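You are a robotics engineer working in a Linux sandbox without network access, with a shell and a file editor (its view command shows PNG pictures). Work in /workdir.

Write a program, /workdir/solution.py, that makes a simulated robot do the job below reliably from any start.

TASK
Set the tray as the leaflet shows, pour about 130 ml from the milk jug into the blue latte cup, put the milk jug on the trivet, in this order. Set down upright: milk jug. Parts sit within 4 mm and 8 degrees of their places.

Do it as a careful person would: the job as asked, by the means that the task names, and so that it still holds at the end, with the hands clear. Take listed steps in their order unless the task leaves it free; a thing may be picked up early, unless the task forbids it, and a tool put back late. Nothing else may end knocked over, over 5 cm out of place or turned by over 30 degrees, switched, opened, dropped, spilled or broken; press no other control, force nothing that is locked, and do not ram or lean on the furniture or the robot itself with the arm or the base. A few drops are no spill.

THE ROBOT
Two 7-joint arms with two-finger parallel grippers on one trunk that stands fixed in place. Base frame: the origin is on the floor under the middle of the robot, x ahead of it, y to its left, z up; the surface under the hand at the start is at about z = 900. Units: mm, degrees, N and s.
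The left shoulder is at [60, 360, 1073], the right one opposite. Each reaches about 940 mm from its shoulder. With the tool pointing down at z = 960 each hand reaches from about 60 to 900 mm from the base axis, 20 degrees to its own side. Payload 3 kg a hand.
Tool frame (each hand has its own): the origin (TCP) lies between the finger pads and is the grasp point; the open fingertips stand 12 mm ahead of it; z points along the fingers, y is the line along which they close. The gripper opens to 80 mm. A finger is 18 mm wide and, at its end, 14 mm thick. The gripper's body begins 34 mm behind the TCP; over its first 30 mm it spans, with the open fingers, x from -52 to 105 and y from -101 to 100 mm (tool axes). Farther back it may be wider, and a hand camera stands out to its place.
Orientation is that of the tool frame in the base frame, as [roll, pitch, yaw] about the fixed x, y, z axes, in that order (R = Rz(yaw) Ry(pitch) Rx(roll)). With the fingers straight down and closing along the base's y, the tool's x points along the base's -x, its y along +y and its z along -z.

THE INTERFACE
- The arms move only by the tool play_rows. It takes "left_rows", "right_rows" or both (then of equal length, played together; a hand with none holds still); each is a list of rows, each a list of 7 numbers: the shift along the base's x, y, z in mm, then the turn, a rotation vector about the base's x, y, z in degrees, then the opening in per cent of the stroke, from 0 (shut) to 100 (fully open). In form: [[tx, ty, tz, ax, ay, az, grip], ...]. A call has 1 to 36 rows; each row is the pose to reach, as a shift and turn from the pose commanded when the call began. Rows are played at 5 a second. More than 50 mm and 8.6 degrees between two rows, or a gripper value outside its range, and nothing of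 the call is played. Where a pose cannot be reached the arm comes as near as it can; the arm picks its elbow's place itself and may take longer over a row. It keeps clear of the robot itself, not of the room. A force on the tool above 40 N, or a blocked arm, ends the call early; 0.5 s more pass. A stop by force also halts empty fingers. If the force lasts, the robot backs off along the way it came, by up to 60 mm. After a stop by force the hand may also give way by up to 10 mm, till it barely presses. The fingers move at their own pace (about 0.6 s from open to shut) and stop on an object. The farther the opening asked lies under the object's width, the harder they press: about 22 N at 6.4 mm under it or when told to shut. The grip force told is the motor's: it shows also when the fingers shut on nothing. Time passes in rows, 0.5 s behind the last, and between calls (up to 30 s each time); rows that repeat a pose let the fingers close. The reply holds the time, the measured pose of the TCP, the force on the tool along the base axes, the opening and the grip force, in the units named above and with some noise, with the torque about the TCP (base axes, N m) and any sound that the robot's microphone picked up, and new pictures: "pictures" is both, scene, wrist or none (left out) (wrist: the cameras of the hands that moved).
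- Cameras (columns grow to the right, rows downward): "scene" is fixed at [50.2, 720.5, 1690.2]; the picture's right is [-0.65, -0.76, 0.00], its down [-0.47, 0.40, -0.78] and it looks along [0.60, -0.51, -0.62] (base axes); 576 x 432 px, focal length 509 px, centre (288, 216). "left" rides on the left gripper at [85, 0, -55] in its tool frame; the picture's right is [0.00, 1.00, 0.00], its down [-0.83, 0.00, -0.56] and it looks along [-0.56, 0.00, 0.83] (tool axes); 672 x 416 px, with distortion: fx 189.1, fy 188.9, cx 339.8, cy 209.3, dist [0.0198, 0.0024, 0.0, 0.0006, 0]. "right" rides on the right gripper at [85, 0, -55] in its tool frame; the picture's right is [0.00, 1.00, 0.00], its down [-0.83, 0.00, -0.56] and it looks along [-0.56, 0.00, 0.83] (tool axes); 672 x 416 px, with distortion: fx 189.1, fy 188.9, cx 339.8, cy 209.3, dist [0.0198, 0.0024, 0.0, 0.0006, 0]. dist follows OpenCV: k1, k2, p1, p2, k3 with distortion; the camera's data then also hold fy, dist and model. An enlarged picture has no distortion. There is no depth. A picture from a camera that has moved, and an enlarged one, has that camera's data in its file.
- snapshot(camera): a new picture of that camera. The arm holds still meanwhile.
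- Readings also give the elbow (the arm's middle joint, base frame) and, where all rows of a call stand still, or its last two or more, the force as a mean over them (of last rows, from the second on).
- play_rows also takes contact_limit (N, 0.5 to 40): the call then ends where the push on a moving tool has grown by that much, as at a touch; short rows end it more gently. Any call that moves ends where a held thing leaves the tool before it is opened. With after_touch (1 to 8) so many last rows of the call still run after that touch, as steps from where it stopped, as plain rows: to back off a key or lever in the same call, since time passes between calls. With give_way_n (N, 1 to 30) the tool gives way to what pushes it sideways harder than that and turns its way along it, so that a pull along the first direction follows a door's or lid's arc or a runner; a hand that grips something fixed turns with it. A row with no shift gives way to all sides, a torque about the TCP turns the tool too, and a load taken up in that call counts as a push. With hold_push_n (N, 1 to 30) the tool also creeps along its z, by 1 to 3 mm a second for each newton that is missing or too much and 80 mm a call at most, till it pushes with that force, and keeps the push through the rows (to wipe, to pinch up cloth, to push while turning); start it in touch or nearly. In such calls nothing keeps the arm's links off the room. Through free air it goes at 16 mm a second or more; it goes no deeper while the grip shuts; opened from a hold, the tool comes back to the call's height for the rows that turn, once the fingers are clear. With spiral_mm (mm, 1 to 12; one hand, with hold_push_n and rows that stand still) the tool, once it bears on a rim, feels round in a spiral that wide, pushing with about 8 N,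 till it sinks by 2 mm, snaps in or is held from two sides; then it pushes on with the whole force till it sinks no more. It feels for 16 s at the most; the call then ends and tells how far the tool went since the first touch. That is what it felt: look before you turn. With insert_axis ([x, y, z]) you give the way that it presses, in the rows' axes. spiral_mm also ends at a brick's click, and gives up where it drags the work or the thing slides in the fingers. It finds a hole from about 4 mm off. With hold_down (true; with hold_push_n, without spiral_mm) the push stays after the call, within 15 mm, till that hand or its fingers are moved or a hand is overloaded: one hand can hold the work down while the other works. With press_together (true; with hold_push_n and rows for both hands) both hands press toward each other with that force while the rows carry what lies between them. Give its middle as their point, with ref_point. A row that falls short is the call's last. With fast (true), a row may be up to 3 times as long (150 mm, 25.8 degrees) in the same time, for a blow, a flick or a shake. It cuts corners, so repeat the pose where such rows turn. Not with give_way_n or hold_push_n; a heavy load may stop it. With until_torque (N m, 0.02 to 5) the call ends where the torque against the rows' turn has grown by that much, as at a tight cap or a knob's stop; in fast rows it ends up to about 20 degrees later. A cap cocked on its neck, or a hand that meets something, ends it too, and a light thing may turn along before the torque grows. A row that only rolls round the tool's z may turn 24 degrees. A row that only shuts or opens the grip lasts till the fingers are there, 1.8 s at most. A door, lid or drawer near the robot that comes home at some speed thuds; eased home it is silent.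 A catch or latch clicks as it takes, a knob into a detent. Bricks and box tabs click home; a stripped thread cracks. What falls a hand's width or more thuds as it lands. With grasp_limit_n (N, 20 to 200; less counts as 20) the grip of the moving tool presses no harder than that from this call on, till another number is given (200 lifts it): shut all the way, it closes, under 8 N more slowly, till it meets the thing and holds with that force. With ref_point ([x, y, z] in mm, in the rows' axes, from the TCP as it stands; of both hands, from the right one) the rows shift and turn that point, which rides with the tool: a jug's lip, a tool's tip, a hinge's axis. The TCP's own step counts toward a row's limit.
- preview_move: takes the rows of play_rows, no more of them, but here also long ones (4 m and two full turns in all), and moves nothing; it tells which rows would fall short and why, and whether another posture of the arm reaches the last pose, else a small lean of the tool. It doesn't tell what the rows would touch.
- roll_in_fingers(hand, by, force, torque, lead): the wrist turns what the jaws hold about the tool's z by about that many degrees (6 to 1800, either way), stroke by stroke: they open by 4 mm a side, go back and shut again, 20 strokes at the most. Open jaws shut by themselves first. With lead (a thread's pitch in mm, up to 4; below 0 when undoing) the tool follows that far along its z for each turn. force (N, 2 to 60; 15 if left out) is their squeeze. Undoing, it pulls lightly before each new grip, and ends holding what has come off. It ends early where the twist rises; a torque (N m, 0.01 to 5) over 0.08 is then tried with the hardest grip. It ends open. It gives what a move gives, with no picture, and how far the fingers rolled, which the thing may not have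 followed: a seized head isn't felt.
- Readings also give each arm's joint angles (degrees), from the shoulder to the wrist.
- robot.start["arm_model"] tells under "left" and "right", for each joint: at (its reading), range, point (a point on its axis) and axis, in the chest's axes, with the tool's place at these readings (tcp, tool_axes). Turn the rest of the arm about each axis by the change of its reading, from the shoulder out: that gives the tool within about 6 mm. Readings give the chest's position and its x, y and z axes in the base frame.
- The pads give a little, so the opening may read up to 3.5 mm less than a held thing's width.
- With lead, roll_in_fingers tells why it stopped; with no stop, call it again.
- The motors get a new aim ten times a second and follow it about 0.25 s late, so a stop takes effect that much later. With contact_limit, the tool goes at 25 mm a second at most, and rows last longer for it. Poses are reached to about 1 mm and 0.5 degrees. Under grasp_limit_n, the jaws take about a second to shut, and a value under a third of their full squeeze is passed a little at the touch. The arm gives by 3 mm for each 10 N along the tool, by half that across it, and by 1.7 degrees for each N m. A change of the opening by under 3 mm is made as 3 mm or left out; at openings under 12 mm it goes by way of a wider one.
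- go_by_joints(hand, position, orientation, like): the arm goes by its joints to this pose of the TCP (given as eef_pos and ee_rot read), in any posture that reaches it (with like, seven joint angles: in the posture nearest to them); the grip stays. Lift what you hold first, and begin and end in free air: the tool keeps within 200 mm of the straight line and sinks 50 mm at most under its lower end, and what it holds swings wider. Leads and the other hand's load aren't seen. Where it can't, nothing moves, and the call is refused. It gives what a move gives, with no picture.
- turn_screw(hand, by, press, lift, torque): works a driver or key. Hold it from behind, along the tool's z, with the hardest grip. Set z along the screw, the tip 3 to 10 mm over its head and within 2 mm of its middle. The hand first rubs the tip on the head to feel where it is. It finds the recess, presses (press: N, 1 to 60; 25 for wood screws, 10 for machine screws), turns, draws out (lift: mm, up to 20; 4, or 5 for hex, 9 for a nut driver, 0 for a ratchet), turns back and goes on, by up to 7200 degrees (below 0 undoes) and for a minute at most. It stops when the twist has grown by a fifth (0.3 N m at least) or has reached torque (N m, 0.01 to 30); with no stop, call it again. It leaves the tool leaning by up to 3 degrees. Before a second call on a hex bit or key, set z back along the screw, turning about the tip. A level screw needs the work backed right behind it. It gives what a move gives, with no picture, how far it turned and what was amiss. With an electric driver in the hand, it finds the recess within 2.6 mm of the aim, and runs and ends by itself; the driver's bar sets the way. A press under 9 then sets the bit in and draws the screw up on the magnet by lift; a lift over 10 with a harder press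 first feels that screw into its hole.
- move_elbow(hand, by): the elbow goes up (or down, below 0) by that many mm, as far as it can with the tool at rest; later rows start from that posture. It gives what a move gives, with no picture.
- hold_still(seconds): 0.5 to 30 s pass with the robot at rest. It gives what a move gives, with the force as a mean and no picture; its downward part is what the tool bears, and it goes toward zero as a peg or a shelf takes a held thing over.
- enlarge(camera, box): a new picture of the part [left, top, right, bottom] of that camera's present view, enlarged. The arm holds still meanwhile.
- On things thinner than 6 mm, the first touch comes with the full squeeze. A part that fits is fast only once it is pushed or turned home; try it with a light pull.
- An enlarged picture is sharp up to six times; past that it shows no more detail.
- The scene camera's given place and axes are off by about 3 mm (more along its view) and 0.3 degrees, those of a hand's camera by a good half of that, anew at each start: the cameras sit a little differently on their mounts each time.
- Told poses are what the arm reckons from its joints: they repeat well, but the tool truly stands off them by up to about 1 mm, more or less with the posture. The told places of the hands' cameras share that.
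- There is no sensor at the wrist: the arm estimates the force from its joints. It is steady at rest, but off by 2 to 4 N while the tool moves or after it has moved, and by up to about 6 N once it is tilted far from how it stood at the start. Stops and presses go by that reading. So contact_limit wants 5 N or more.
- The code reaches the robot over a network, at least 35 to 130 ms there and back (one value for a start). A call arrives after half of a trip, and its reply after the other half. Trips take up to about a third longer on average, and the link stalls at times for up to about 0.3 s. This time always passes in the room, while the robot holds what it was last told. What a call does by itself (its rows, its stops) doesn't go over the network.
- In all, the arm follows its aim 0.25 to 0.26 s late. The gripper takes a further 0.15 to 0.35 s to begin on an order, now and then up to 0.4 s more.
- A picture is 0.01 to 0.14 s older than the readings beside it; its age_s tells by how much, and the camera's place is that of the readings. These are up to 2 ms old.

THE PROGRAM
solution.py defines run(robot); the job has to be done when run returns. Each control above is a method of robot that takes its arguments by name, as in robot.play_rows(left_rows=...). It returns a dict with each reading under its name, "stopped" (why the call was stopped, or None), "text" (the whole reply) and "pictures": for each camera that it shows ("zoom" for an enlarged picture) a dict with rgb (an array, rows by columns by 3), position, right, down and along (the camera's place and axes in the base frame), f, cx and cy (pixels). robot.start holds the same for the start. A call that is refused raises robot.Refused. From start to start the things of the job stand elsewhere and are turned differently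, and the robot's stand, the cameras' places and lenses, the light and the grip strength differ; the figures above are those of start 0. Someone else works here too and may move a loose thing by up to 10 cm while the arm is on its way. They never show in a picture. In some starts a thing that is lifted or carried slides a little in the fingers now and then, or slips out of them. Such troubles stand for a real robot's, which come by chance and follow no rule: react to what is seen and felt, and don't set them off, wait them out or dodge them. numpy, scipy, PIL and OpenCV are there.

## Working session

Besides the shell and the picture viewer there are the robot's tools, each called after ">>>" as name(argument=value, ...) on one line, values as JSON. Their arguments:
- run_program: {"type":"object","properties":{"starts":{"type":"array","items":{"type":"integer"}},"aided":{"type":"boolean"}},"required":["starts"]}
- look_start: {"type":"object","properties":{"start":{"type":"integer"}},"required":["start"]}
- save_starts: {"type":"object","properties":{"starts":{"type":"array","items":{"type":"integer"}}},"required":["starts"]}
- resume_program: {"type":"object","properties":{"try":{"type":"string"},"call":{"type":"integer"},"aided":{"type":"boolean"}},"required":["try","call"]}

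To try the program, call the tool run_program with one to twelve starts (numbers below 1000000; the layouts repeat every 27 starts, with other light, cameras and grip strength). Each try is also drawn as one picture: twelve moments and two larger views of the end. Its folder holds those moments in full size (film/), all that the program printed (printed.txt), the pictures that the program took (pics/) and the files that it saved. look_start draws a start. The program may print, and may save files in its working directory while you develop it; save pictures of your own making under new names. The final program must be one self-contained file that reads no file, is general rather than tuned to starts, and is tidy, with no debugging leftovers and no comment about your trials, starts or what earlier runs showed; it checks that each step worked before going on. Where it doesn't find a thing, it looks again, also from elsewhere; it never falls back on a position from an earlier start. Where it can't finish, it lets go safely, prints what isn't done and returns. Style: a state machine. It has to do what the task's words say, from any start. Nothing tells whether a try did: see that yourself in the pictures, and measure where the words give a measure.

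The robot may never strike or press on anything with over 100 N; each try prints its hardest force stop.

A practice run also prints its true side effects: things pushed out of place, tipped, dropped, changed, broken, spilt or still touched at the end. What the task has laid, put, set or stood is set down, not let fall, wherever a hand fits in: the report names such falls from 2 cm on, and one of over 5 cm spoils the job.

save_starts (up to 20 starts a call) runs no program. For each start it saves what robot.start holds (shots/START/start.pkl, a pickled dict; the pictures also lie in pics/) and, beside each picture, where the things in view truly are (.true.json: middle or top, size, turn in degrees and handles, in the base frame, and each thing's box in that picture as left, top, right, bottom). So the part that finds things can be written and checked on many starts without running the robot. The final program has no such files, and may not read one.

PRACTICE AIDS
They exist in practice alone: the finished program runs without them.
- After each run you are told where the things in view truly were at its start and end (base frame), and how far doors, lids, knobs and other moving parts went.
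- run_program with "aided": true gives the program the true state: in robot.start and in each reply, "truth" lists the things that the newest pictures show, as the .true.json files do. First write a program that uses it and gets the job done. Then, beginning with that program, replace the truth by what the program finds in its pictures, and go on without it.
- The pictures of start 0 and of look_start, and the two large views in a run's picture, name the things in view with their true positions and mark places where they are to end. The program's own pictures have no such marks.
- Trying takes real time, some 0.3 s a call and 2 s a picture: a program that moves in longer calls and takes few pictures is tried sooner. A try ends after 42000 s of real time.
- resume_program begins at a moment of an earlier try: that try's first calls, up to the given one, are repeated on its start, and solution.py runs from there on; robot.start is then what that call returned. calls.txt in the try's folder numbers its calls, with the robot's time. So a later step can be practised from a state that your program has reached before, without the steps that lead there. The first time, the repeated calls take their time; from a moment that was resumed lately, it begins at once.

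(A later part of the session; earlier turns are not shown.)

```bash
cd /workdir && ls && wc -l src/*.py solution.py && cat dev/build.sh && cat dev/plan_test.py | head -150
```

```text
__pycache__
dev
pics
runs
shots
solution.py
src
src_ctx10a
src_ctx11a
src_ctx11b
src_ctx12a
src_ctx13a
src_ctx3
src_ctx6
src_ctx8a
src_ctx9a
start0
tmp
    11 src/00_head.py
   210 src/10_geometry.py
   304 src/20_arm.py
   152 src/30_things.py
   129 src/40_views.py
   278 src/50_fit.py
    69 src/55_looks.py
   189 src/60_scout.py
   576 src/70_errands.py
   134 src/80_pour.py
   199 src/90_service.py
  2269 solution.py
  4520 total
#!/bin/bash
# build.sh [extra files] -> solution.py
cd /workdir; python3 - "$@" <<'P'
import sys,glob
fs=sorted(glob.glob('src/*.py'))+['dev/'+a for a in sys.argv[1:]]
open('solution.py','w').write('\n\n\n'.join(open(f).read().strip('\n') for f in fs)+'\n')
P
python3 -m py_compile solution.py
# whole state machine on a kinematic fake, vision replaced by truth
import sys,time; sys.path.insert(0,'/workdir/dev')
from fake import *
S=load(); np.set_printoptions(precision=1,suppress=True,linewidth=200)
SIZE_Z={S.TRAY:16,'crockery board':19,S.TRIVET:8,S.SAUCER:21,S.BISCUIT_DISH:22,S.SUGAR_DISH:19,S.BISCUIT:19,S.SUGAR:16,S.SPOON:8,S.CUP:65,S.JUG:110}
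OFFX={S.CUP:17.5,S.JUG:9}; BOARD='crockery board'
WID={S.SAUCER:2,S.BISCUIT_DISH:56.6,S.SUGAR_DISH:46.7,S.BISCUIT:30.8,S.SUGAR:15,S.SPOON:8.9,S.CUP:4.9,S.JUG:2.9}
def true_pose(t,d=None):
    n=t['name']; T=S.frame(t['centre']); tilt=t['tilt'] if n!=S.SUGAR else abs(S.wrapped(t['tilt'],90))
    if tilt>1 and d is not None: T=T@S.turn(np.cross(S.UP,d)*tilt)
    return T@S.rz(t['yaw'] if n!=S.TRIVET else 0)@S.shift(-OFFX.get(n,0),0,-SIZE_Z[n]/2)
def truth(T):
    B=true_pose(T[BOARD]) if BOARD in T else true_pose(T[S.SPOON])@S.shift(41,82,0); P={}
    for n in S.SHAPES:
        l=S.apply(S.inverse(B),S.vec(T[n]['centre'])[None])[0]; k=int(abs(l[1])-120>abs(l[0])-155); P[n]=true_pose(T[n],B[:3,k]*np.sign(l[k]))
    j=T[S.JUG]['centre']; pb=T.get('power button',{'centre':(j[0]+137,j[1]+188)})['centre']
    return P,S.shift(pb[0],pb[1],900)
WHY=[]; _kc=S.crowding
def crowding(solids,points,radius=0.0):
    c=_kc(solids,points,radius)
    if np.isinf(c) and V>1:
        for s in solids:
            if np.isinf(_kc([s],points,radius)):
                g=s.gap(points).min(1)-radius; WHY.append(f"r{radius} solid {S.place_of(s.pose).round()} {s.half.round()} ends {g[0]:.0f} {g[-1]:.0f} min {g.min():.0f}@{g.argmin()}"); break
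    return c
S.crowding=crowding
class F2(Fake):
    def play_rows(s,**k):
        r=super().play_rows(**k); s.calls+=1
        for h in('left','right'):
            if h+'_rows' in k and s.job.errand and s.job.errand.shut and s.job.errand.arm.side==h:
                e=s.job.errand; s.r[h+'_opening']=17.9 if isinstance(e,S.JugTurning) else WID[e.name]; s.r[h+'_grip_force']=10
        return dict(s.r)
    def go_by_joints(s,hand,position,orientation,like):
        P=S.frame(position,S.Rotation.from_euler('xyz',orientation,degrees=True).as_matrix()); s.relaxed+=1
        H,_=s.K[hand].track(S.vec(like),np.array([[P]*4])); s.set(hand,H[0,-1]); return dict(s.r)
    def move_elbow(s,hand,by):
        K=s.K[hand]; q=np.array(s.r[hand+'_joint angles']); P=K.forward(q[None])[0][0]
        for _ in range(200):
            pose,pts,ax=K.forward(q[None]); J=np.concatenate([np.cross(ax,S.place_of(pose)[:,None]-pts)/300,ax],2)[0]
            n=np.linalg.svd(J.T)[2][-1]; d=K.forward((q+n*.5)[None])[1][0,3,2]-pts[0,3,2]
            if abs(d)<0.1: break
            q=K.track(q+n*np.sign(d),P[None,None])[0][0,0]
        s.set(hand,q); return dict(s.r)
def one(n,change=None):
    r=F2(S,n); r.calls=r.relaxed=0; P,M=truth(r.T); out=[]
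    if change: change(P)
    S.Camera.view=lambda s,*p:None; S.Camera.calibrate=lambda s,a,c:None
    def spot(s,name,*a):
        if name not in s.room.poses: s.room.note(name,P[name])
        return True
    S.Scout.spot=spot; S.Scout.track=lambda s,*a:True
    def sm(s,g): s.room.machine=M; return True
    S.Scout.spot_machine=sm
    def crumbs(s):
        v=S.place_of(M)+(-34,-447,0)-S.place_of(s.room.poses[S.TRIVET]); return S.place_of(s.room.poses[S.TRIVET])+S.unit(v)*57 if S.length(v)<88 else None
    S.Scout.crumbs=crumbs
    def measure(s,find_cup=False):
        s.milk=max(s.milk,8.5*(s.tilt-55)+(10 if find_cup and s.milk else 0)); return r.r['time_s']
    S.Pourer.measure=measure
    job=r.job=S.Service(r); ap=job.approach
    def approach():
        e=job.errand; t=S.tilt_of(e.pick(e.resting_pose(),e.grasp)@S.EMPTY); out.append(f"{e.arm.side[0]}{t:.0f}"); return ap()
    job.approach=approach
    post=S.Scout.post
    def p2(s,arm,eye,pts):
        ok=post(s,arm,eye,pts); d=S.length(S.place_of(arm.pose@arm.camera.mount)-eye)
        if not ok or d>(100 if V else 170): out.append(f"[{arm.side[0]} post {ok} {d:.0f}]")
        return ok
    S.Scout.post=p2
    t0=time.time(); print(n,end=' ')
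    try: job.run()
    finally: S.Scout.post=post
    print('   ',*out,'hd',job.pourer.heading,'strain %.1f'%r.worst,'calls',r.calls,'relax',r.relaxed,'t %.0f'%r.r['time_s'],'cpu %.0f'%(time.time()-t0),flush=True)
    return job
V=0
if __name__=='__main__':
    for n in sys.argv[1:]: one(int(n))
```

```bash
cd /workdir && sed -n 1,520p solution.py
```

```text
"""Latte service: sets the tray as the leaflet shows, pours the milk and puts the jug on the trivet."""

from collections import namedtuple
from functools import lru_cache

import cv2
import numpy as np
from scipy.ndimage import grey_closing
from scipy.spatial.transform import Rotation


# ---------------------------------------------------------------- geometry

UP = np.array([0.0, 0.0, 1.0])
DOWN = np.diag([-1.0, 1.0, -1.0])


def vec(*values):
    return np.array(values if len(values) > 1 else values[0], float)


def squared(v):
    return np.einsum("...i,...i", v, v)


def length(v):
    return np.sqrt(squared(v))


def unit(v):
    return v / np.maximum(length(v), 1e-9)[..., None]


def wrapped(angle, period=360.0):
    return (angle + period / 2) % period - period / 2


def bearing(v):
    return np.degrees(np.arctan2(v[..., 1], v[..., 0]))


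def frame(position=(0, 0, 0), axes=np.eye(3)):
    """Poses are 4 x 4 matrices; all helpers also take stacks of them."""
    position = np.asarray(position, float)
    pose = np.zeros(np.broadcast_shapes(position.shape[:-1], axes.shape[:-2]) + (4, 4))
    pose[..., :3, :3], pose[..., :3, 3], pose[..., 3, 3] = axes, position, 1.0
    return pose


def shift(x=0.0, y=0.0, z=0.0):
    return frame(np.stack(np.broadcast_arrays(x, y, z), -1))


def turn(rotation_vector):
    v = np.array(rotation_vector, float)
    axes = Rotation.from_rotvec(v.reshape(-1, 3), degrees=True).as_matrix()
    return frame(axes=axes.reshape(v.shape + (3,)))


def ry(angle):
    return turn(np.multiply.outer(angle, (0, 1, 0)))


def rz(angle):
    return turn(np.multiply.outer(angle, (0, 0, 1)))


def about(point, motion):
    """The motion, made about that point instead of the origin."""
    return frame(point) @ motion @ frame(-np.asarray(point, float))


def place_of(pose):
    return pose[..., :3, 3]


def yaw_of(pose):
    return bearing(pose[..., :3, 0])


def tilt_of(pose):
    return np.degrees(np.arccos(np.clip(pose[..., 2, 2], -1, 1)))


def inverse(pose):
    return np.linalg.inv(pose)


def apply(pose, points):
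    return points @ np.swapaxes(pose[..., :3, :3], -1, -2) + pose[..., None, :3, 3]


def at(pose, x=0.0, y=0.0, z=0.0):
    return place_of(pose @ shift(x, y, z))


def turn_between(a, b):
    """The rotation vector, in base axes, that takes the axes of a to those of b."""
    change = b[..., :3, :3] @ np.swapaxes(a[..., :3, :3], -1, -2)
    return Rotation.from_matrix(change.reshape(-1, 3, 3)).as_rotvec(degrees=True).reshape(change.shape[:-1])


def near(a, b, millimetres, degrees):
    return length(place_of(a) - place_of(b)) <= millimetres and length(turn_between(a, b)) <= degrees


def lean_and_spin(pose):
    """Splits a pose's rotation into turn(lean) @ rz(spin)."""
    lean = unit(np.cross(UP, pose[..., :3, 2])) * tilt_of(pose)[..., None]
    return lean, yaw_of(turn(-lean) @ pose)


def upright(pose):
    return frame(place_of(pose)) @ rz(lean_and_spin(pose)[1])


def glide(a, b, count, long_way=False):
    """Poses on the way from a to b. Lean and spin blend apart, so what is upright stays so."""
    (lean_a, spin_a), (lean_b, spin_b) = lean_and_spin(a), lean_and_spin(b)
    spin = wrapped(spin_b - spin_a)
    if long_way:
        spin = spin - 360 * np.sign(spin)
    part = np.arange(1, count + 1) / count

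    def blend(first, last):
        return first[..., None, :] + (last - first)[..., None, :] * part[:, None]

    return (frame(blend(place_of(a), place_of(b))) @ turn(blend(lean_a, lean_b))
            @ rz(np.asarray(spin_a)[..., None] + np.asarray(spin)[..., None] * part))


def grid(*choices):
    """Every combination of the choices, as one flat array for each."""
    return [g.ravel().astype(float) for g in np.meshgrid(*choices, indexing="ij")]


def cheapest(costs, count):
    """The indices of the lowest finite costs."""
    order = np.argsort(costs)[:count]
    return order[np.isfinite(costs[order])]


def varied(costs, count):
    """The indices of some finite costs: the very lowest, and ever fewer of the higher ones."""
    order = cheapest(costs, len(costs))
    count = min(count, len(order))
    return order[np.arange(count) + ((len(order) - count) * np.linspace(0, 1, count) ** 4).astype(int)]


def square(middle, half):
    """The corners of a level square."""
    return middle + np.stack(grid((-half, half), (-half, half), (0,)), -1)


def hand_axes(heading=0.0, tilt=0.0, roll=0.0):
    """Fingers down, then leant toward the heading; at roll 0 the camera trails the fingers."""
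    return rz(heading) @ ry(-np.asarray(tilt)) @ frame(axes=DOWN) @ rz(roll)


class Solid:
    """A box or a cylinder that the hands keep clear of, by a margin."""

    def __init__(self, pose, half, is_round, margin=0.0):
        self.pose, self.half, self.is_round, self.margin = pose, vec(half), is_round, margin

    def placed(self, pose, margin=0.0):
        return Solid(pose @ self.pose, self.half, self.is_round, self.margin + margin)

    def gap(self, points):
        local = (points - place_of(self.pose)) @ self.pose[:3, :3]
        x, y, z = np.moveaxis(np.abs(local) - self.half, -1, 0)
        if self.is_round:
            x, y = np.hypot(local[..., 0], local[..., 1]) - self.half[0], np.minimum(z, 0)
        outside = np.sqrt(np.maximum(x, 0) ** 2 + np.maximum(y, 0) ** 2 + np.maximum(z, 0) ** 2)
        return outside + np.minimum(np.maximum(np.maximum(x, y), z), 0) - self.margin

    def blocks(self, eye, points):
        """Whether the solid stands between the eye and each point."""
        start = (eye - place_of(self.pose)) @ self.pose[:3, :3]
        ray = (points - eye) @ self.pose[:3, :3] + 1e-9
        crossings = np.stack([(-self.half - start) / ray, (self.half - start) / ray])
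        enter, leave = crossings.min(0).max(-1), crossings.max(0).min(-1)
        if self.is_round:
            flat = (ray[..., :2] ** 2).sum(-1)
            nearest = -ray[..., :2] @ start[:2] / flat
            chord = np.sqrt(np.maximum(nearest ** 2 + (self.half[0] ** 2 - start[:2] @ start[:2]) / flat, 0))
            enter, leave = np.maximum(enter, nearest - chord), np.minimum(leave, nearest + chord)
        return np.maximum(enter, 0) < np.minimum(leave, 0.995)

    def skin(self, spacing=24.0):
        """Points spread over the surface."""
        steps = [np.linspace(-h, h, int(2 * h / spacing) + 2) for h in self.half]
        if self.is_round:
            angle, z = grid(np.linspace(0, 2 * np.pi, int(7 * self.half[0] / spacing) + 6), steps[2])
            points = np.stack([self.half[0] * np.cos(angle), self.half[0] * np.sin(angle), z], -1)
        else:
            points = np.stack(grid(*steps), -1)
            points = points[(np.abs(points) > self.half - 1e-6).any(1)]
        return apply(self.pose, points)


def box(x, y, z, margin=0.0):
    span = vec(x, y, z)
    return Solid(frame(span.mean(1)), np.abs(span[:, 1] - span[:, 0]) / 2, False, margin)


def disc(radius, z, margin=0.0):
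    return Solid(shift(z=np.mean(z)), (radius, radius, (z[1] - z[0]) / 2), True, margin)


def rod(a, b, radius, margin=0.0):
    a, b = vec(a), vec(b)
    along = unit(b - a)
    lean = unit(np.cross(UP, along)) * np.degrees(np.arccos(along[2]))
    return Solid(frame((a + b) / 2) @ turn(lean), (radius, radius, length(b - a) / 2), True, margin)


def clearance(solids, points, radius=0.0):
    """The least gap between the solids and each set of points (or of balls with that radius)."""
    gaps = [(solid.gap(points) - radius).min(-1) for solid in solids]
    return np.min(gaps, 0) if gaps else np.full(points.shape[:-2], np.inf)


# ---------------------------------------------------------------- arms

FULL_OPENING = 80.0
FINGERTIP = 12.5
PAD_MIDDLE = 4.0
EMPTY = frame(axes=DOWN)
HAND = [
    box((-20, 20), (-101, 101), (-34, -56)),
    box((-30, 30), (-101, 101), (-56, -112)),
    box((-52, -30), (-18, 18), (-45, -80)),
    box((30, 105), (-18, 18), (-45, -80)),
    disc(50, (-230, -112)),
    box((-25, 25), (-95, -50), (-115, -160)),
]
HAND_BODY = np.concatenate([solid.skin() for solid in HAND])
LINK_RADIUS = 66.0
READY_JOINTS = (0, -20, 0, 108, 0, 88, 0)


class Trouble(Exception):
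    """A step did not go as it should."""


class Moved(Trouble):
    """A thing is not where it was."""

    def __init__(self, name):
        super().__init__(f"the {name} is not where it was")
        self.name = name


class Lost(Moved):
    """A thing has moved, and it is not known where to."""


class Missing(Trouble):
    """A search has found nothing."""


class Stopped(Trouble):
    """The robot cut a move short."""


class Stuck(Trouble):
    """An arm can't get where it should."""


def hand_skin(opening):
    """Points on the hand, in the tool frame."""
    x, side, z = grid((-9, 9), (-1, 1), (FINGERTIP, -4.5, -22))
    inner = np.stack([x, side * opening / 2, z], -1)
    outer = np.stack([x, side * (opening / 2 + np.where(z < -10, 25, 14)), z], -1)
    return np.concatenate([inner, outer, HAND_BODY])


def finger_solids(opening):
    """The fingers and the plate that they run on, in the tool frame."""
    solids = [box((-25, 25), (-101, 101), (-34, -56))]
    for side in (-1, 1):
        inner = side * (opening / 2 - 1)
        solids += [box((-10, 10), (inner, inner + side * 16), (-5, FINGERTIP + 1)),
                   box((-12, 12), (inner, inner + side * 28), (-34, -5))]
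    return solids


def crowding(solids, points, radius=0.0):
    """Grows as a way passes a solid closer than its ends do, and is infinite if it runs into one."""
    cost = 0.0
    for solid in solids:
        if solid.gap(points.mean(1)).min() > length(np.ptp(points[0], axis=0)) + radius:
            continue
        gaps = solid.gap(points).min(1) - radius
        ends = min(gaps[0], gaps[-1]) - 1.5
        if gaps.min() < min(0, ends):
            return np.inf
        cost += 0.05 * max(0, min(15, ends) - gaps.min())
    return cost


class Kinematics:
    """Foretells the joint angles along a path: the arm moves its joints as little as it can."""

    def __init__(self, start, side):
        model = start["arm_model"][side]
        chest = frame(start["chest position"], vec(start["chest axes"]).T)
        self.zero, self.limits = vec(model["at"]), vec(model["range"]).T
        self.points = apply(chest, vec(model["point"]))
        self.axes = unit(vec(model["axis"]) @ chest[:3, :3].T)
        self.tool = chest @ frame(model["tcp"], vec(model["tool_axes"]).T)
        self.cross = np.cross(np.eye(3), self.axes[:, None, :])

    def forward(self, joints):
        """The tool poses, and the points and axes of the joints, for a stack of joint angles."""
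        angle = np.radians(joints - self.zero)[..., None, None]
        turns = np.eye(3) + np.sin(angle) * self.cross + (1 - np.cos(angle)) * (self.cross @ self.cross)
        points, axes = np.empty((2, len(joints), 7, 3))
        rotation, offset = np.eye(3), np.zeros(3)
        for i in range(7):
            points[:, i], axes[:, i] = rotation @ self.points[i] + offset, rotation @ self.axes[i]
            rotation = rotation @ turns[:, i]
            offset = points[:, i] - rotation @ self.points[i]
        return frame(offset, rotation) @ self.tool, points, axes

    def track(self, joints, paths):
        """The joint angles along each path, and how much the worst posture on it strains the arm."""
        joints = np.array(np.broadcast_to(joints, (len(paths), 7)))
        history, strain, slack = [], np.zeros(len(paths)), np.maximum(2 - self.margins(joints), 0)
        for goal in np.swapaxes(paths, 0, 1):
            for _ in range(3):
                pose, points, axes = self.forward(joints)
                twist = np.cross(pose[:, :3, :3], goal[:, :3, :3], axis=1).sum(2) / 2
                error = np.concatenate([(place_of(goal) - place_of(pose)) / 300, twist], 1)
                rates = np.concatenate([np.cross(axes, place_of(pose)[:, None] - points) / 300, axes], 2)
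                pull = np.linalg.solve(np.swapaxes(rates, 1, 2) @ rates + 1e-3 * np.eye(6), error[..., None])
                joints = joints + np.clip(np.degrees(rates @ pull)[..., 0], -25, 25)
            history.append(joints)
            strain = np.maximum(strain, self.strain(joints, slack) + np.where(length(error) > 0.006, np.inf, 0))
        return np.stack(history, 1), strain

    def margins(self, joints):
        """The degrees left to each joint's limits, to a stretched elbow and to a straight wrist."""
        low, high = self.limits
        return np.concatenate([joints - low - 5, high - joints - 5, 2 * (joints[:, [3]] - 38), joints[:, [5]] - 12], 1)

    def strain(self, joints, slack=0.0):
        margins = self.margins(joints) + slack
        return np.where(margins.min(1) < 0, np.inf, (np.maximum(1 - margins / 25, 0) ** 2).sum(1))

    def rate(self, joints, goals, in_hand=EMPTY):
        """What it costs to bring the tool from these joint angles to each goal, and the joint angles there."""
        joints = np.broadcast_to(joints, (len(goals), 7))
        starts = self.forward(joints)[0]
        costs, ends = [], []
        for long_way in (False, True):
            paths = glide(starts @ in_hand, goals @ in_hand, 14, long_way) @ inverse(in_hand)[..., None, :, :]
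            history, strain = self.track(joints, paths)
            costs.append(strain + np.abs(history[:, -1] - joints).max(1) / 600)
            ends.append(history[:, -1])
        return np.min(costs, 0), np.array(ends)[np.argmin(costs, 0), np.arange(len(goals))]

    def links(self, joints):
        """The middles of balls that cover the forearm and the wrist."""
        points = self.forward(joints)[1]
        part = np.linspace(0, 1, 6)[:, None]
        return points[:, [3]] * (1 - part) + points[:, [4]] * part


class Stance:
    """An arm's posture and load, as they are or as they would be."""

    def __init__(self, kinematics, joints, pose, opening, held=None, in_hand=EMPTY):
        self.kinematics, self.joints, self.pose, self.in_hand = kinematics, joints, pose, in_hand
        load = [apply(in_hand, solid.skin(16)) for solid in SHAPES.get(held, ())]
        self.skin = np.concatenate([hand_skin(opening)] + load)

    def along(self, path):
        """The joint angles along a path, and the strain on it."""
        history, strain = self.kinematics.track(self.joints, np.array(path)[None])
        return history[0], strain[0]

    def crowding(self, path, history, solids):
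        links = self.kinematics.links(np.concatenate([[self.joints], history]))
        return (crowding(solids, links, LINK_RADIUS)
                + crowding(solids, apply(np.concatenate([[self.pose], path]), self.skin)))

    def route(self, goal, solids):
        """A low, free way to the goal: up or back, across and down. None if there is none."""
        a, b = self.pose @ self.in_hand, goal @ self.in_hand
        rise, back_a, back_b = grid((0, 15, 30, 55, 95, 150, 230, 320), (0, 100, 220), (0, 100, 220))
        height = min(a[2, 3], b[2, 3]) + rise

        def corner(end, back):
            inward = unit(self.kinematics.points[0, :2] - end[:2, 3])
            return shift(back * inward[0], back * inward[1], np.maximum(height - end[2, 3], 0)) @ end

        first, second = corner(a, back_a), corner(b, back_b)
        paths = np.concatenate([np.concatenate(
            [glide(a, first, 6), glide(first, second, 24, long_way), glide(second, b, 6)], 1)
            for long_way in (False, True)]) @ inverse(self.in_hand)
        history, strain = self.kinematics.track(self.joints, paths)
        detour = np.tile(rise / 1000 + (back_a + back_b) / 1500, 2)
        costs = strain + detour + np.abs(history[:, -1] - self.joints).max(1) / 600
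        best, least = None, np.inf
        for i in np.argsort(costs):
            if costs[i] >= least:
                break
            cost = costs[i] + self.crowding(paths[i], history[i], solids)
            if cost < least:
                best, least = paths[i], cost
        return best


class Link:
    """Calls the robot and keeps its newest readings."""

    def __init__(self, robot):
        self.robot, self.readings = robot, dict(robot.start)

    def call(self, name, **arguments):
        try:
            reply = getattr(self.robot, name)(**arguments)
        except self.robot.Refused as refusal:
            raise Trouble(f"{name} was refused: {refusal}") from None
        self.readings.update(reply)
        return reply


class Arm:
    def __init__(self, link, side):
        self.link, self.side = link, side
        self.kinematics = Kinematics(link.readings, side)
        self.asked_opening = min(self.opening, FULL_OPENING)
        self.held, self.in_hand, self.home = None, EMPTY, self.pose
        self.camera = Camera(self, link.readings["pictures"][side])

    def reading(self, name):
        return self.link.readings[f"{self.side}_{name}"]

    @property
    def pose(self):
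        axes = Rotation.from_euler("xyz", self.reading("ee_rot"), degrees=True).as_matrix()
        return frame(self.reading("eef_pos"), axes)

    @property
    def joints(self):
        return vec(self.reading("joint angles"))

    @property
    def opening(self):
        return self.reading("opening")

    @property
    def stance(self):
        opening = max(self.asked_opening if not self.held else 0, self.opening)
        return Stance(self.kinematics, self.joints, self.pose, opening, self.held, self.in_hand)

    def limbs(self, margin=0.0):
        shoulder, elbow, wrist = self.kinematics.forward(self.joints[None])[1][0, [0, 3, 4]]
        return [rod(shoulder, elbow, LINK_RADIUS, margin),
                rod(elbow, wrist + 60 * unit(wrist - elbow), LINK_RADIUS, margin)]

    def solids(self):
        """This arm as an obstacle to the other."""
        return [box((-55, 105), (-101, 101), (-260, FINGERTIP)).placed(self.pose, 25), *self.limbs(39)]

    def blinds(self):
        """What of this arm can hide things from the other's camera. The forearm meets the wrist from one side."""
        hand = [*HAND, *finger_solids(self.opening), disc(LINK_RADIUS, (-330, -200))]
        _, (points,), (axes,) = self.kinematics.forward(self.joints[None])
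        wrist, ahead, aside = points[4], unit(points[4] - points[3]), axes[5] * (-1 if self.side == "left" else 1)
        offset_link = rod(wrist + 70 * aside + 50 * ahead, wrist + 35 * aside - 230 * ahead, 48)
        return [solid.placed(self.pose) for solid in hand] + self.limbs() + [offset_link]

    def play(self, poses, **options):
        """Plays one call. Returns why it was stopped, if it was."""
        now = self.pose
        grip = np.full((len(poses), 1), 100 * self.asked_opening / FULL_OPENING)
        rows = np.concatenate([place_of(poses) - place_of(now), turn_between(now, poses), grip], 1)
        return self.link.call("play_rows", **{f"{self.side}_rows": rows.round(3).tolist()}, **options)["stopped"]

    def set_opening(self, opening, rows=2, **options):
        self.asked_opening = float(np.clip(opening, 0, FULL_OPENING))
        self.play(np.array([self.pose] * rows), **options)

    def follow(self, path, pace=1.0, touch=None):
        """Moves the tool along the poses, easing in and out. Returns whether it ended at a touch."""
        path = np.concatenate([[self.pose], np.reshape(path, (-1, 4, 4))])
        steps, turns = np.diff(place_of(path), axis=0), turn_between(path[:-1], path[1:])
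        rows = np.maximum(np.maximum(length(steps) / 36, length(turns) / 6.2) / pace, 1e-6)
        clock = np.concatenate([[0], np.cumsum(rows)])
        calls = int(np.ceil(clock[-1] / 34))
        count = int(np.ceil(clock[-1] / calls))
        part = np.arange(1, count + 1) / count
        if touch is None:
            part = 0.4 * part + 0.6 * part ** 2 * (3 - 2 * part)
        for call in range(calls):
            index = np.interp((call + part) * clock[-1] / calls, clock, np.arange(len(path)))
            before = np.minimum(index.astype(int), len(steps) - 1)
            share = (index - before)[:, None]
            poses = frame(place_of(path[before]) + share * steps[before],
                          (turn(share * turns[before]) @ path[before])[:, :3, :3])
            stopped = self.play(poses, **({"contact_limit": touch} if touch else {}))
            if stopped and touch:
                return True
            if stopped:
                raise Stopped(f"the {self.side} arm was stopped: {stopped}")
            if not near(self.pose, poses[-1], 8, 4):
                raise Stuck(f"the {self.side} arm fell short")
        return False

    def settle_at(self, pose, pace=0.5):
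        """Goes to a near pose, and once more if it stands off."""
        self.follow(pose, pace)
        if not near(self.pose, pose, 0.6, 1):
            self.follow(pose, pace)

    def raise_elbow(self):
```

```bash
cd /workdir && sed -n 520,830p solution.py
```

```text
    def raise_elbow(self):
        self.link.call("move_elbow", hand=self.side, by=250)

    def relax(self):
        """Brings the arm back to its easiest posture, with the tool where it is."""
        if np.abs(self.joints - READY_JOINTS).max() > 20:
            self.link.call("go_by_joints", hand=self.side, position=self.reading("eef_pos"),
                           orientation=self.reading("ee_rot"), like=list(READY_JOINTS))


# ---------------------------------------------------------------- the things

TRAY, TRIVET, MACHINE = "serving board", "trivet", "espresso machine"
SAUCER, CUP, JUG, SPOON = "latte saucer", "blue latte cup", "milk jug", "latte spoon"
BISCUIT_DISH, BISCUIT, SUGAR_DISH, SUGAR = "biscuit dish", "almond biscuit", "sugar dish", "sugar lump"

COUNTER_TOP = 900.0
BOARD_TOP = COUNTER_TOP + 9.5
WORKTOP = box((-2000, 2000), (-2000, 2000), (0, BOARD_TOP))

# A thing's frame has its origin under the middle of its foot, z up and x toward its handle.
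SHAPES = {
    TRAY: [box((-165, 165), (-95, 95), (0, 16), 0.5)],
    TRIVET: [disc(56, (0, 8), 1)],
    SAUCER: [disc(70, (15, 21), 3), disc(50, (7, 15), 3), disc(30, (0, 7), 3)],
    BISCUIT_DISH: [disc(29, (11, 22), 0.5), disc(23, (0, 11), 0.5)],
    SUGAR_DISH: [disc(24, (10, 19), 0.5), disc(18, (0, 10), 0.5)],
    BISCUIT: [disc(16.5, (0, 19), 3)],
    SUGAR: [box((-8, 8), (-8, 8), (0, 16), 3)],
    SPOON: [box((-60, 60), (-11, 11), (0, 8), 4)],
    CUP: [disc(50, (25, 65), 3), disc(40, (0, 25), 3), box((45, 85), (-6, 6), (15, 60), 3)],
    JUG: [disc(44, (0, 70), 3), disc(42, (70, 110), 3),
          box((41, 77), (-9, 9), (28, 104), 4), box((-58, -35), (-12, 12), (90, 110), 5)],
}

# Measured from the spot under the machine's power button: its body, its drip tray, its filter handle,
# the things along the wall, and the room that the leaflet leans in.
FURNITURE = [
    box((-18, 400), (-178, 92), (0, 560), 15),
    box((-57, 0), (-178, 92), (0, 61), 8),
    rod((-105, -65, 193), (0, -94, 208), 14, 20),
    box((85, 400), (-900, -178), (0, 150), 10),
    box((0, 330), (70, 600), (-200, 0)).placed(shift(x=-400) @ ry(-54), 8),
    box((-210, 400), (70, 600), (0, 268), 8),
]
# Till the machine is found, the hands stay high and near the robot.
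UNSEEN = [box((730, 2000), (-2000, 2000), (0, 1500)), box((300, 2000), (-2000, 2000), (0, COUNTER_TOP + 280))]

# The leaflet's steps and then the jug: what each goes on, its place there, and the turn after which it looks the same.
PLACES = {
    SAUCER: (TRAY, shift(-78, 0, 11), 0),
    BISCUIT_DISH: (TRAY, shift(48, 34, 11), 0),
    BISCUIT: (BISCUIT_DISH, shift(z=8), 0),
    SUGAR_DISH: (TRAY, shift(122, 34, 11), 0),
    SUGAR: (SUGAR_DISH, shift(z=8), 90),
    SPOON: (TRAY, shift(80, -52, 11), 360),
    CUP: (SAUCER, shift(z=8) @ rz(180), 360),
    JUG: (TRIVET, shift(z=8), 0),
}
PARKING = {"left": shift(330, 400, 1270) @ EMPTY, "right": shift(330, -400, 1270) @ EMPTY}


def is_aloft(pose):
    """Whether a hand has room there for its arm to change its posture."""
    return pose[2, 3] > 1200 and pose[0, 3] < 560


class Room:
    """Where the things are believed to be, and the ways between them."""

    def __init__(self, arms):
        self.arms, self.poses, self.machine = arms, {}, None

    def other(self, arm):
        return self.arms[arm is self.arms[0]]

    def holder(self, name):
        return next((arm for arm in self.arms if arm.held == name), None)

    def pose(self, name):
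        arm = self.holder(name)
        return arm.pose @ arm.in_hand if arm else self.poses[name]

    def goal(self, name):
        """A thing's place. Where its base sits a hair off its own, that is halfway between the two."""
        base, place, _ = PLACES[name]
        spot = place_of(self.poses[base])
        if base in PLACES and length(place_of(self.goal(base)) - spot) < 3.5:
            spot = (spot + place_of(self.goal(base))) / 2
        return frame(spot) @ rz(yaw_of(self.poses[TRAY])) @ place

    def offset(self, name):
        """How far a thing is from its place: sideways and upward in mm, turned and tilted in degrees."""
        pose, period = inverse(self.goal(name)) @ self.pose(name), PLACES[name][2]
        middle = at(pose, *LOOKS[name].middle) - LOOKS[name].middle
        turned = abs(wrapped(lean_and_spin(pose)[1], period)) if period else 0.0
        return vec(length(middle[:2]), abs(middle[2]), turned, tilt_of(pose))

    def riders(self, name):
        """What stands in its place on the thing, or on that in turn."""
        parts = [part for part, (base, _, _) in PLACES.items() if base == name and {base, part} <= set(self.poses)
                 and not self.holder(part) and self.offset(part)[0] < 12]
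        return parts + [rider for part in parts for rider in self.riders(part)]

    def note(self, name, pose):
        """Takes in a sighting. What stands on the thing has moved with it."""
        if name in self.poses:
            old = self.poses[name]
            motion = pose @ inverse(old) if name == TRAY else frame(place_of(pose) - place_of(old))
            for part in self.riders(name):
                self.poses[part] = motion @ self.poses[part]
        self.poses[name] = pose
        arm = self.holder(name)
        if arm:
            arm.in_hand = inverse(arm.pose) @ pose

    def top(self, name):
        return place_of(self.pose(name))[2] + max(place_of(solid.pose)[2] + solid.half[2] for solid in SHAPES[name])

    def things(self, without=()):
        return [solid.placed(self.pose(name)) for name in self.poses if name not in without for solid in SHAPES[name]]

    def furniture(self):
        return UNSEEN if self.machine is None else [solid.placed(self.machine) for solid in FURNITURE]

    def solids(self, without=()):
        return [WORKTOP] + self.furniture() + self.things(without)

    def obstacles(self, arm):
        return self.solids([arm.held]) + self.other(arm).solids()

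    def move(self, arm, goals, pace=1.0):
        """Moves the tool to the first of the goals that has a free way. Returns whether one had."""
        for goal in goals:
            way = arm.stance.route(goal, self.obstacles(arm))
            if way is not None:
                arm.follow(way, pace)
                return True
        return False

    def park(self, arm):
        if not near(arm.pose, PARKING[arm.side], 10, 5):
            if not self.move(arm, [PARKING[arm.side]]):
                raise Stuck(f"the {arm.side} arm has no way out")
            arm.relax()

    def untangle(self):
        """Lifts the empty hands clear of the things, whatever their arms' postures, and unwinds the arms."""
        for arm in [arm for arm in self.arms if not arm.held]:
            for _ in range(2):
                if not is_aloft(arm.pose):
                    self.draw_out(arm)
            if is_aloft(arm.pose):
                arm.relax()

    def draw_out(self, arm):
        back, aside = grid((0, -80, -160), vec(0, 80, 160) * np.sign(PARKING[arm.side][1, 3]))
        ways = glide(arm.pose, shift(back, aside, max(1270 - arm.pose[2, 3], 0)) @ arm.pose, 30)
        solids, skin = self.obstacles(arm), arm.stance.skin
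        costs = vec([crowding(solids, apply(np.concatenate([[arm.pose], way]), skin)) for way in ways])
        for way in ways[cheapest(costs + (back - np.abs(aside)) / 1000, 1)]:
            arm.play(way)


# ---------------------------------------------------------------- pictures

def camera_pose(picture):
    return frame(picture["position"], vec(picture["right"], picture["down"], picture["along"]).T)


def blurred(image, size):
    return cv2.GaussianBlur(image, (0, 0), size)


def grain(image, size):
    """Which way edges run, however faint, as the cosine and sine of twice their angle. Stripes cancel out."""
    down, across = np.gradient(size * np.log(blurred(image, max(0.55 * size, 0.7)) + 0.1), axis=(0, 1))
    doubled = np.dstack([(down ** 2 - across ** 2).mean(-1), -2 * (down * across).mean(-1)])
    doubled /= length(doubled)[..., None] + 0.03 ** 2
    return blurred(doubled, size) - blurred(doubled, 4 * size)


class View:
    """An enlarged picture from a hand's camera."""

    def __init__(self, picture, tool, opening, offset, white, blinds=()):
        self.rgb, self.white = np.asarray(picture["rgb"]), np.float32(white)
        self.camera = frame(tool[:3, :3] @ offset) @ camera_pose(picture)
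        self.eye = place_of(self.camera)
        self.focal, self.middle = picture["f"], vec(picture["cx"], picture["cy"]) - 0.5
        self.tool = tool
        self.blinds = [solid.placed(tool) for solid in finger_solids(opening)] + list(blinds)

    def project(self, points):
        local = (points - self.eye) @ self.camera[:3, :3]
        return self.middle + self.focal * local[..., :2] / np.maximum(local[..., 2:], 1)

    def scale(self, points):
        """Pixels to the millimetre at the points."""
        return self.focal / np.maximum((points - self.eye) @ self.camera[:3, 2], 1)

    def shows(self, points, solids=()):
        """Which of the points lie in the picture with nothing in front of them."""
        pixels = self.project(points)
        seen = ((pixels > 2) & (pixels < vec(self.rgb.shape[1::-1]) - 3)).all(-1)
        for solid in [*self.blinds, *solids]:
            seen &= ~solid.blocks(self.eye, points)
        return seen

    @lru_cache(maxsize=16)
    def filtered(self, lens, size):
        return lens(np.float32(self.rgb) / self.white, size)

    def sample(self, pixels, size=1.0, lens=blurred):
        """The colours at the pixels, or what else a filter of that size makes of the picture."""
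        size = 2 ** (round(2 * np.log2(max(size, 0.7))) / 2)
        count = pixels.size // 2
        where = np.resize(np.asarray(pixels, np.float32), (count // 1024 + 1, 1024, 2))
        found = cv2.remap(self.filtered(lens, size), where, None, cv2.INTER_LINEAR, borderMode=cv2.BORDER_REPLICATE)
        return found.reshape(-1, found.shape[-1])[:count].reshape(pixels.shape[:-1] + found.shape[-1:])


class Camera:
    """The camera on one hand."""

    def __init__(self, arm, picture):
        self.arm = arm
        self.mount = inverse(arm.pose) @ camera_pose(picture)
        self.focal, self.middle = picture["f"], vec(picture["cx"], picture["cy"])
        self.bulge = picture.get("dist", [0])[0]
        self.size = vec(np.shape(picture["rgb"])[1::-1])
        self.offset, self.white = np.zeros(3), np.ones(3)

    def pixels(self, points):
        local = apply(inverse(self.arm.pose @ self.mount), points)
        slopes = local[:, :2] / np.maximum(local[:, 2:], 1)
        return self.middle + self.focal * slopes * (1 + self.bulge * length(slopes)[:, None] ** 2)

    def faces(self, points):
        pixels = self.pixels(points)
        return (pixels.max(0) > 0).all() and (pixels.min(0) < self.size).all()

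    def view(self, points, blinds=()):
        """A new picture, enlarged so that the points just fit in."""
        pixels = self.pixels(points)
        low, high = np.clip(pixels.min(0), 0, self.size), np.clip(pixels.max(0), 0, self.size)
        half = self.size / 2 * np.clip(((high - low) / self.size).max(), 1 / 6, 1)
        centre = np.clip((low + high) / 2, half, self.size - half)
        corners = np.concatenate([centre - half, centre + half]).round().astype(int)
        picture = self.arm.link.call("enlarge", camera=self.arm.side, box=corners.tolist())["pictures"]["zoom"]
        return View(picture, self.arm.pose, self.arm.opening, self.offset, self.white, blinds)

    def calibrate(self, area, counter):
        """Takes the pale counter for white, and learns from the open fingers where the camera truly sits."""
        view = self.view(area)
        colours = view.sample(view.project(counter[view.shows(counter)]))
        self.white = self.white * np.median(colours[colours.sum(1) > np.percentile(colours.sum(1), 55)], 0)
        view = self.view(apply(self.arm.pose, np.stack(grid((-12, 12), (-68, 68), (-12, 18)), -1)))
        view.blinds = []
        starts = view.tool @ shift(*grid(*[(-3, 0, 3)] * 3))
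        fingers = fit(OPEN_FINGERS, starts, [view], 1.5, vec(4, 4, 4, 0.01, 0.01, 0.01), drift=0)[0]
        if fingers.share > 0.5:
            self.offset = self.offset - place_of(inverse(view.tool) @ fingers.pose)

    def eyes(self, eye, points, solids, blinds):
        """The best free places for the camera near the eye, and their costs: their distance and what is hidden."""
        inward = unit((self.arm.kinematics.points[0] - eye) * (1, 1, 0))
        back, aside, rise = grid((0, 70, 150, 230), (0, -100, 100), (0, 60, -110))
        eyes = eye + np.outer(back, inward) + np.outer(aside, np.cross(UP, inward)) + np.outer(rise, UP)
        core = points.mean(0) + np.stack(grid((-50, 0, 50), (-50, 0, 50), (20,)), -1)
        hidden = vec([np.any([solid.blocks(each, core) for solid in blinds], 0).mean() for each in eyes])
        costs = (back + 1.5 * np.abs(aside) + np.abs(rise) * np.where(rise < 0, 1.5, 1)) / 200 + 3 * hidden
        best = cheapest(np.where(clearance(solids, eyes[:, None]) > 30, costs, np.inf), 10)
        return eyes[best], costs[best]

    def stands(self, eye, points, solids, blinds):
        """Free tool poses, the easiest first, with the camera near the eye and the points clear of the fingers."""
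        eyes, costs = self.eyes(eye, points, solids, blinds)
        choices = np.array(grid(range(len(eyes)), range(0, 360, 30), range(0, 360, 60), (0, 15, 30)), int)
        which, spin, heading, tilt = choices[:, (choices[3] > 0) | (choices[2] == 0)]
        axes, eyes = hand_axes(heading, tilt, spin + heading), eyes[which]
        tools = frame(eyes) @ axes @ frame(-place_of(self.mount))
        rays = (points - eyes[:, None]) @ axes[:, :3, :3]
        ahead = np.degrees(np.arctan2(-rays[..., 0], rays[..., 2]))
        aside = np.degrees(np.arcsin(unit(rays)[..., 1]))
        outside = np.maximum(np.maximum(-8 - ahead, ahead - 45), np.abs(aside) - 45).max(1)
        cost = costs[which] + np.maximum(outside, -6) / 12 + tilt / 150
        best = np.argsort(cost)[:360]
        best = best[clearance(solids, apply(tools[best], hand_skin(FULL_OPENING))) > 8][:120]
        if len(best) == 0:
            return []
        cost = cost[best] + self.arm.kinematics.rate(self.arm.joints, tools[best])[0]
        return [tools[best[i]] for i in np.argsort(cost) if np.isfinite(cost[i])]


# ---------------------------------------------------------------- fitting shapes to pictures

TOP, SIDE, INSIDE = (0, 1), (1, 0), (-1, 0)
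CHANCE = 0.28   # the share of edges that any picture bears out

# A pose; the share of the edges in sight that the pictures bear out; and how far all its edges outdo chance.
Match = namedtuple("Match", "pose share evidence")


def edge(corners, z=0.0, faces=(TOP, SIDE), spacing=3.0, weight=1.0):
    """Points on a line through the corners, each with its direction, its two faces and its weight.

    A face is given by how far it looks out (to the right of the line) and up. An edge shows where one of its
    faces is turned to the eye.
    """
    corners = vec(corners)
```

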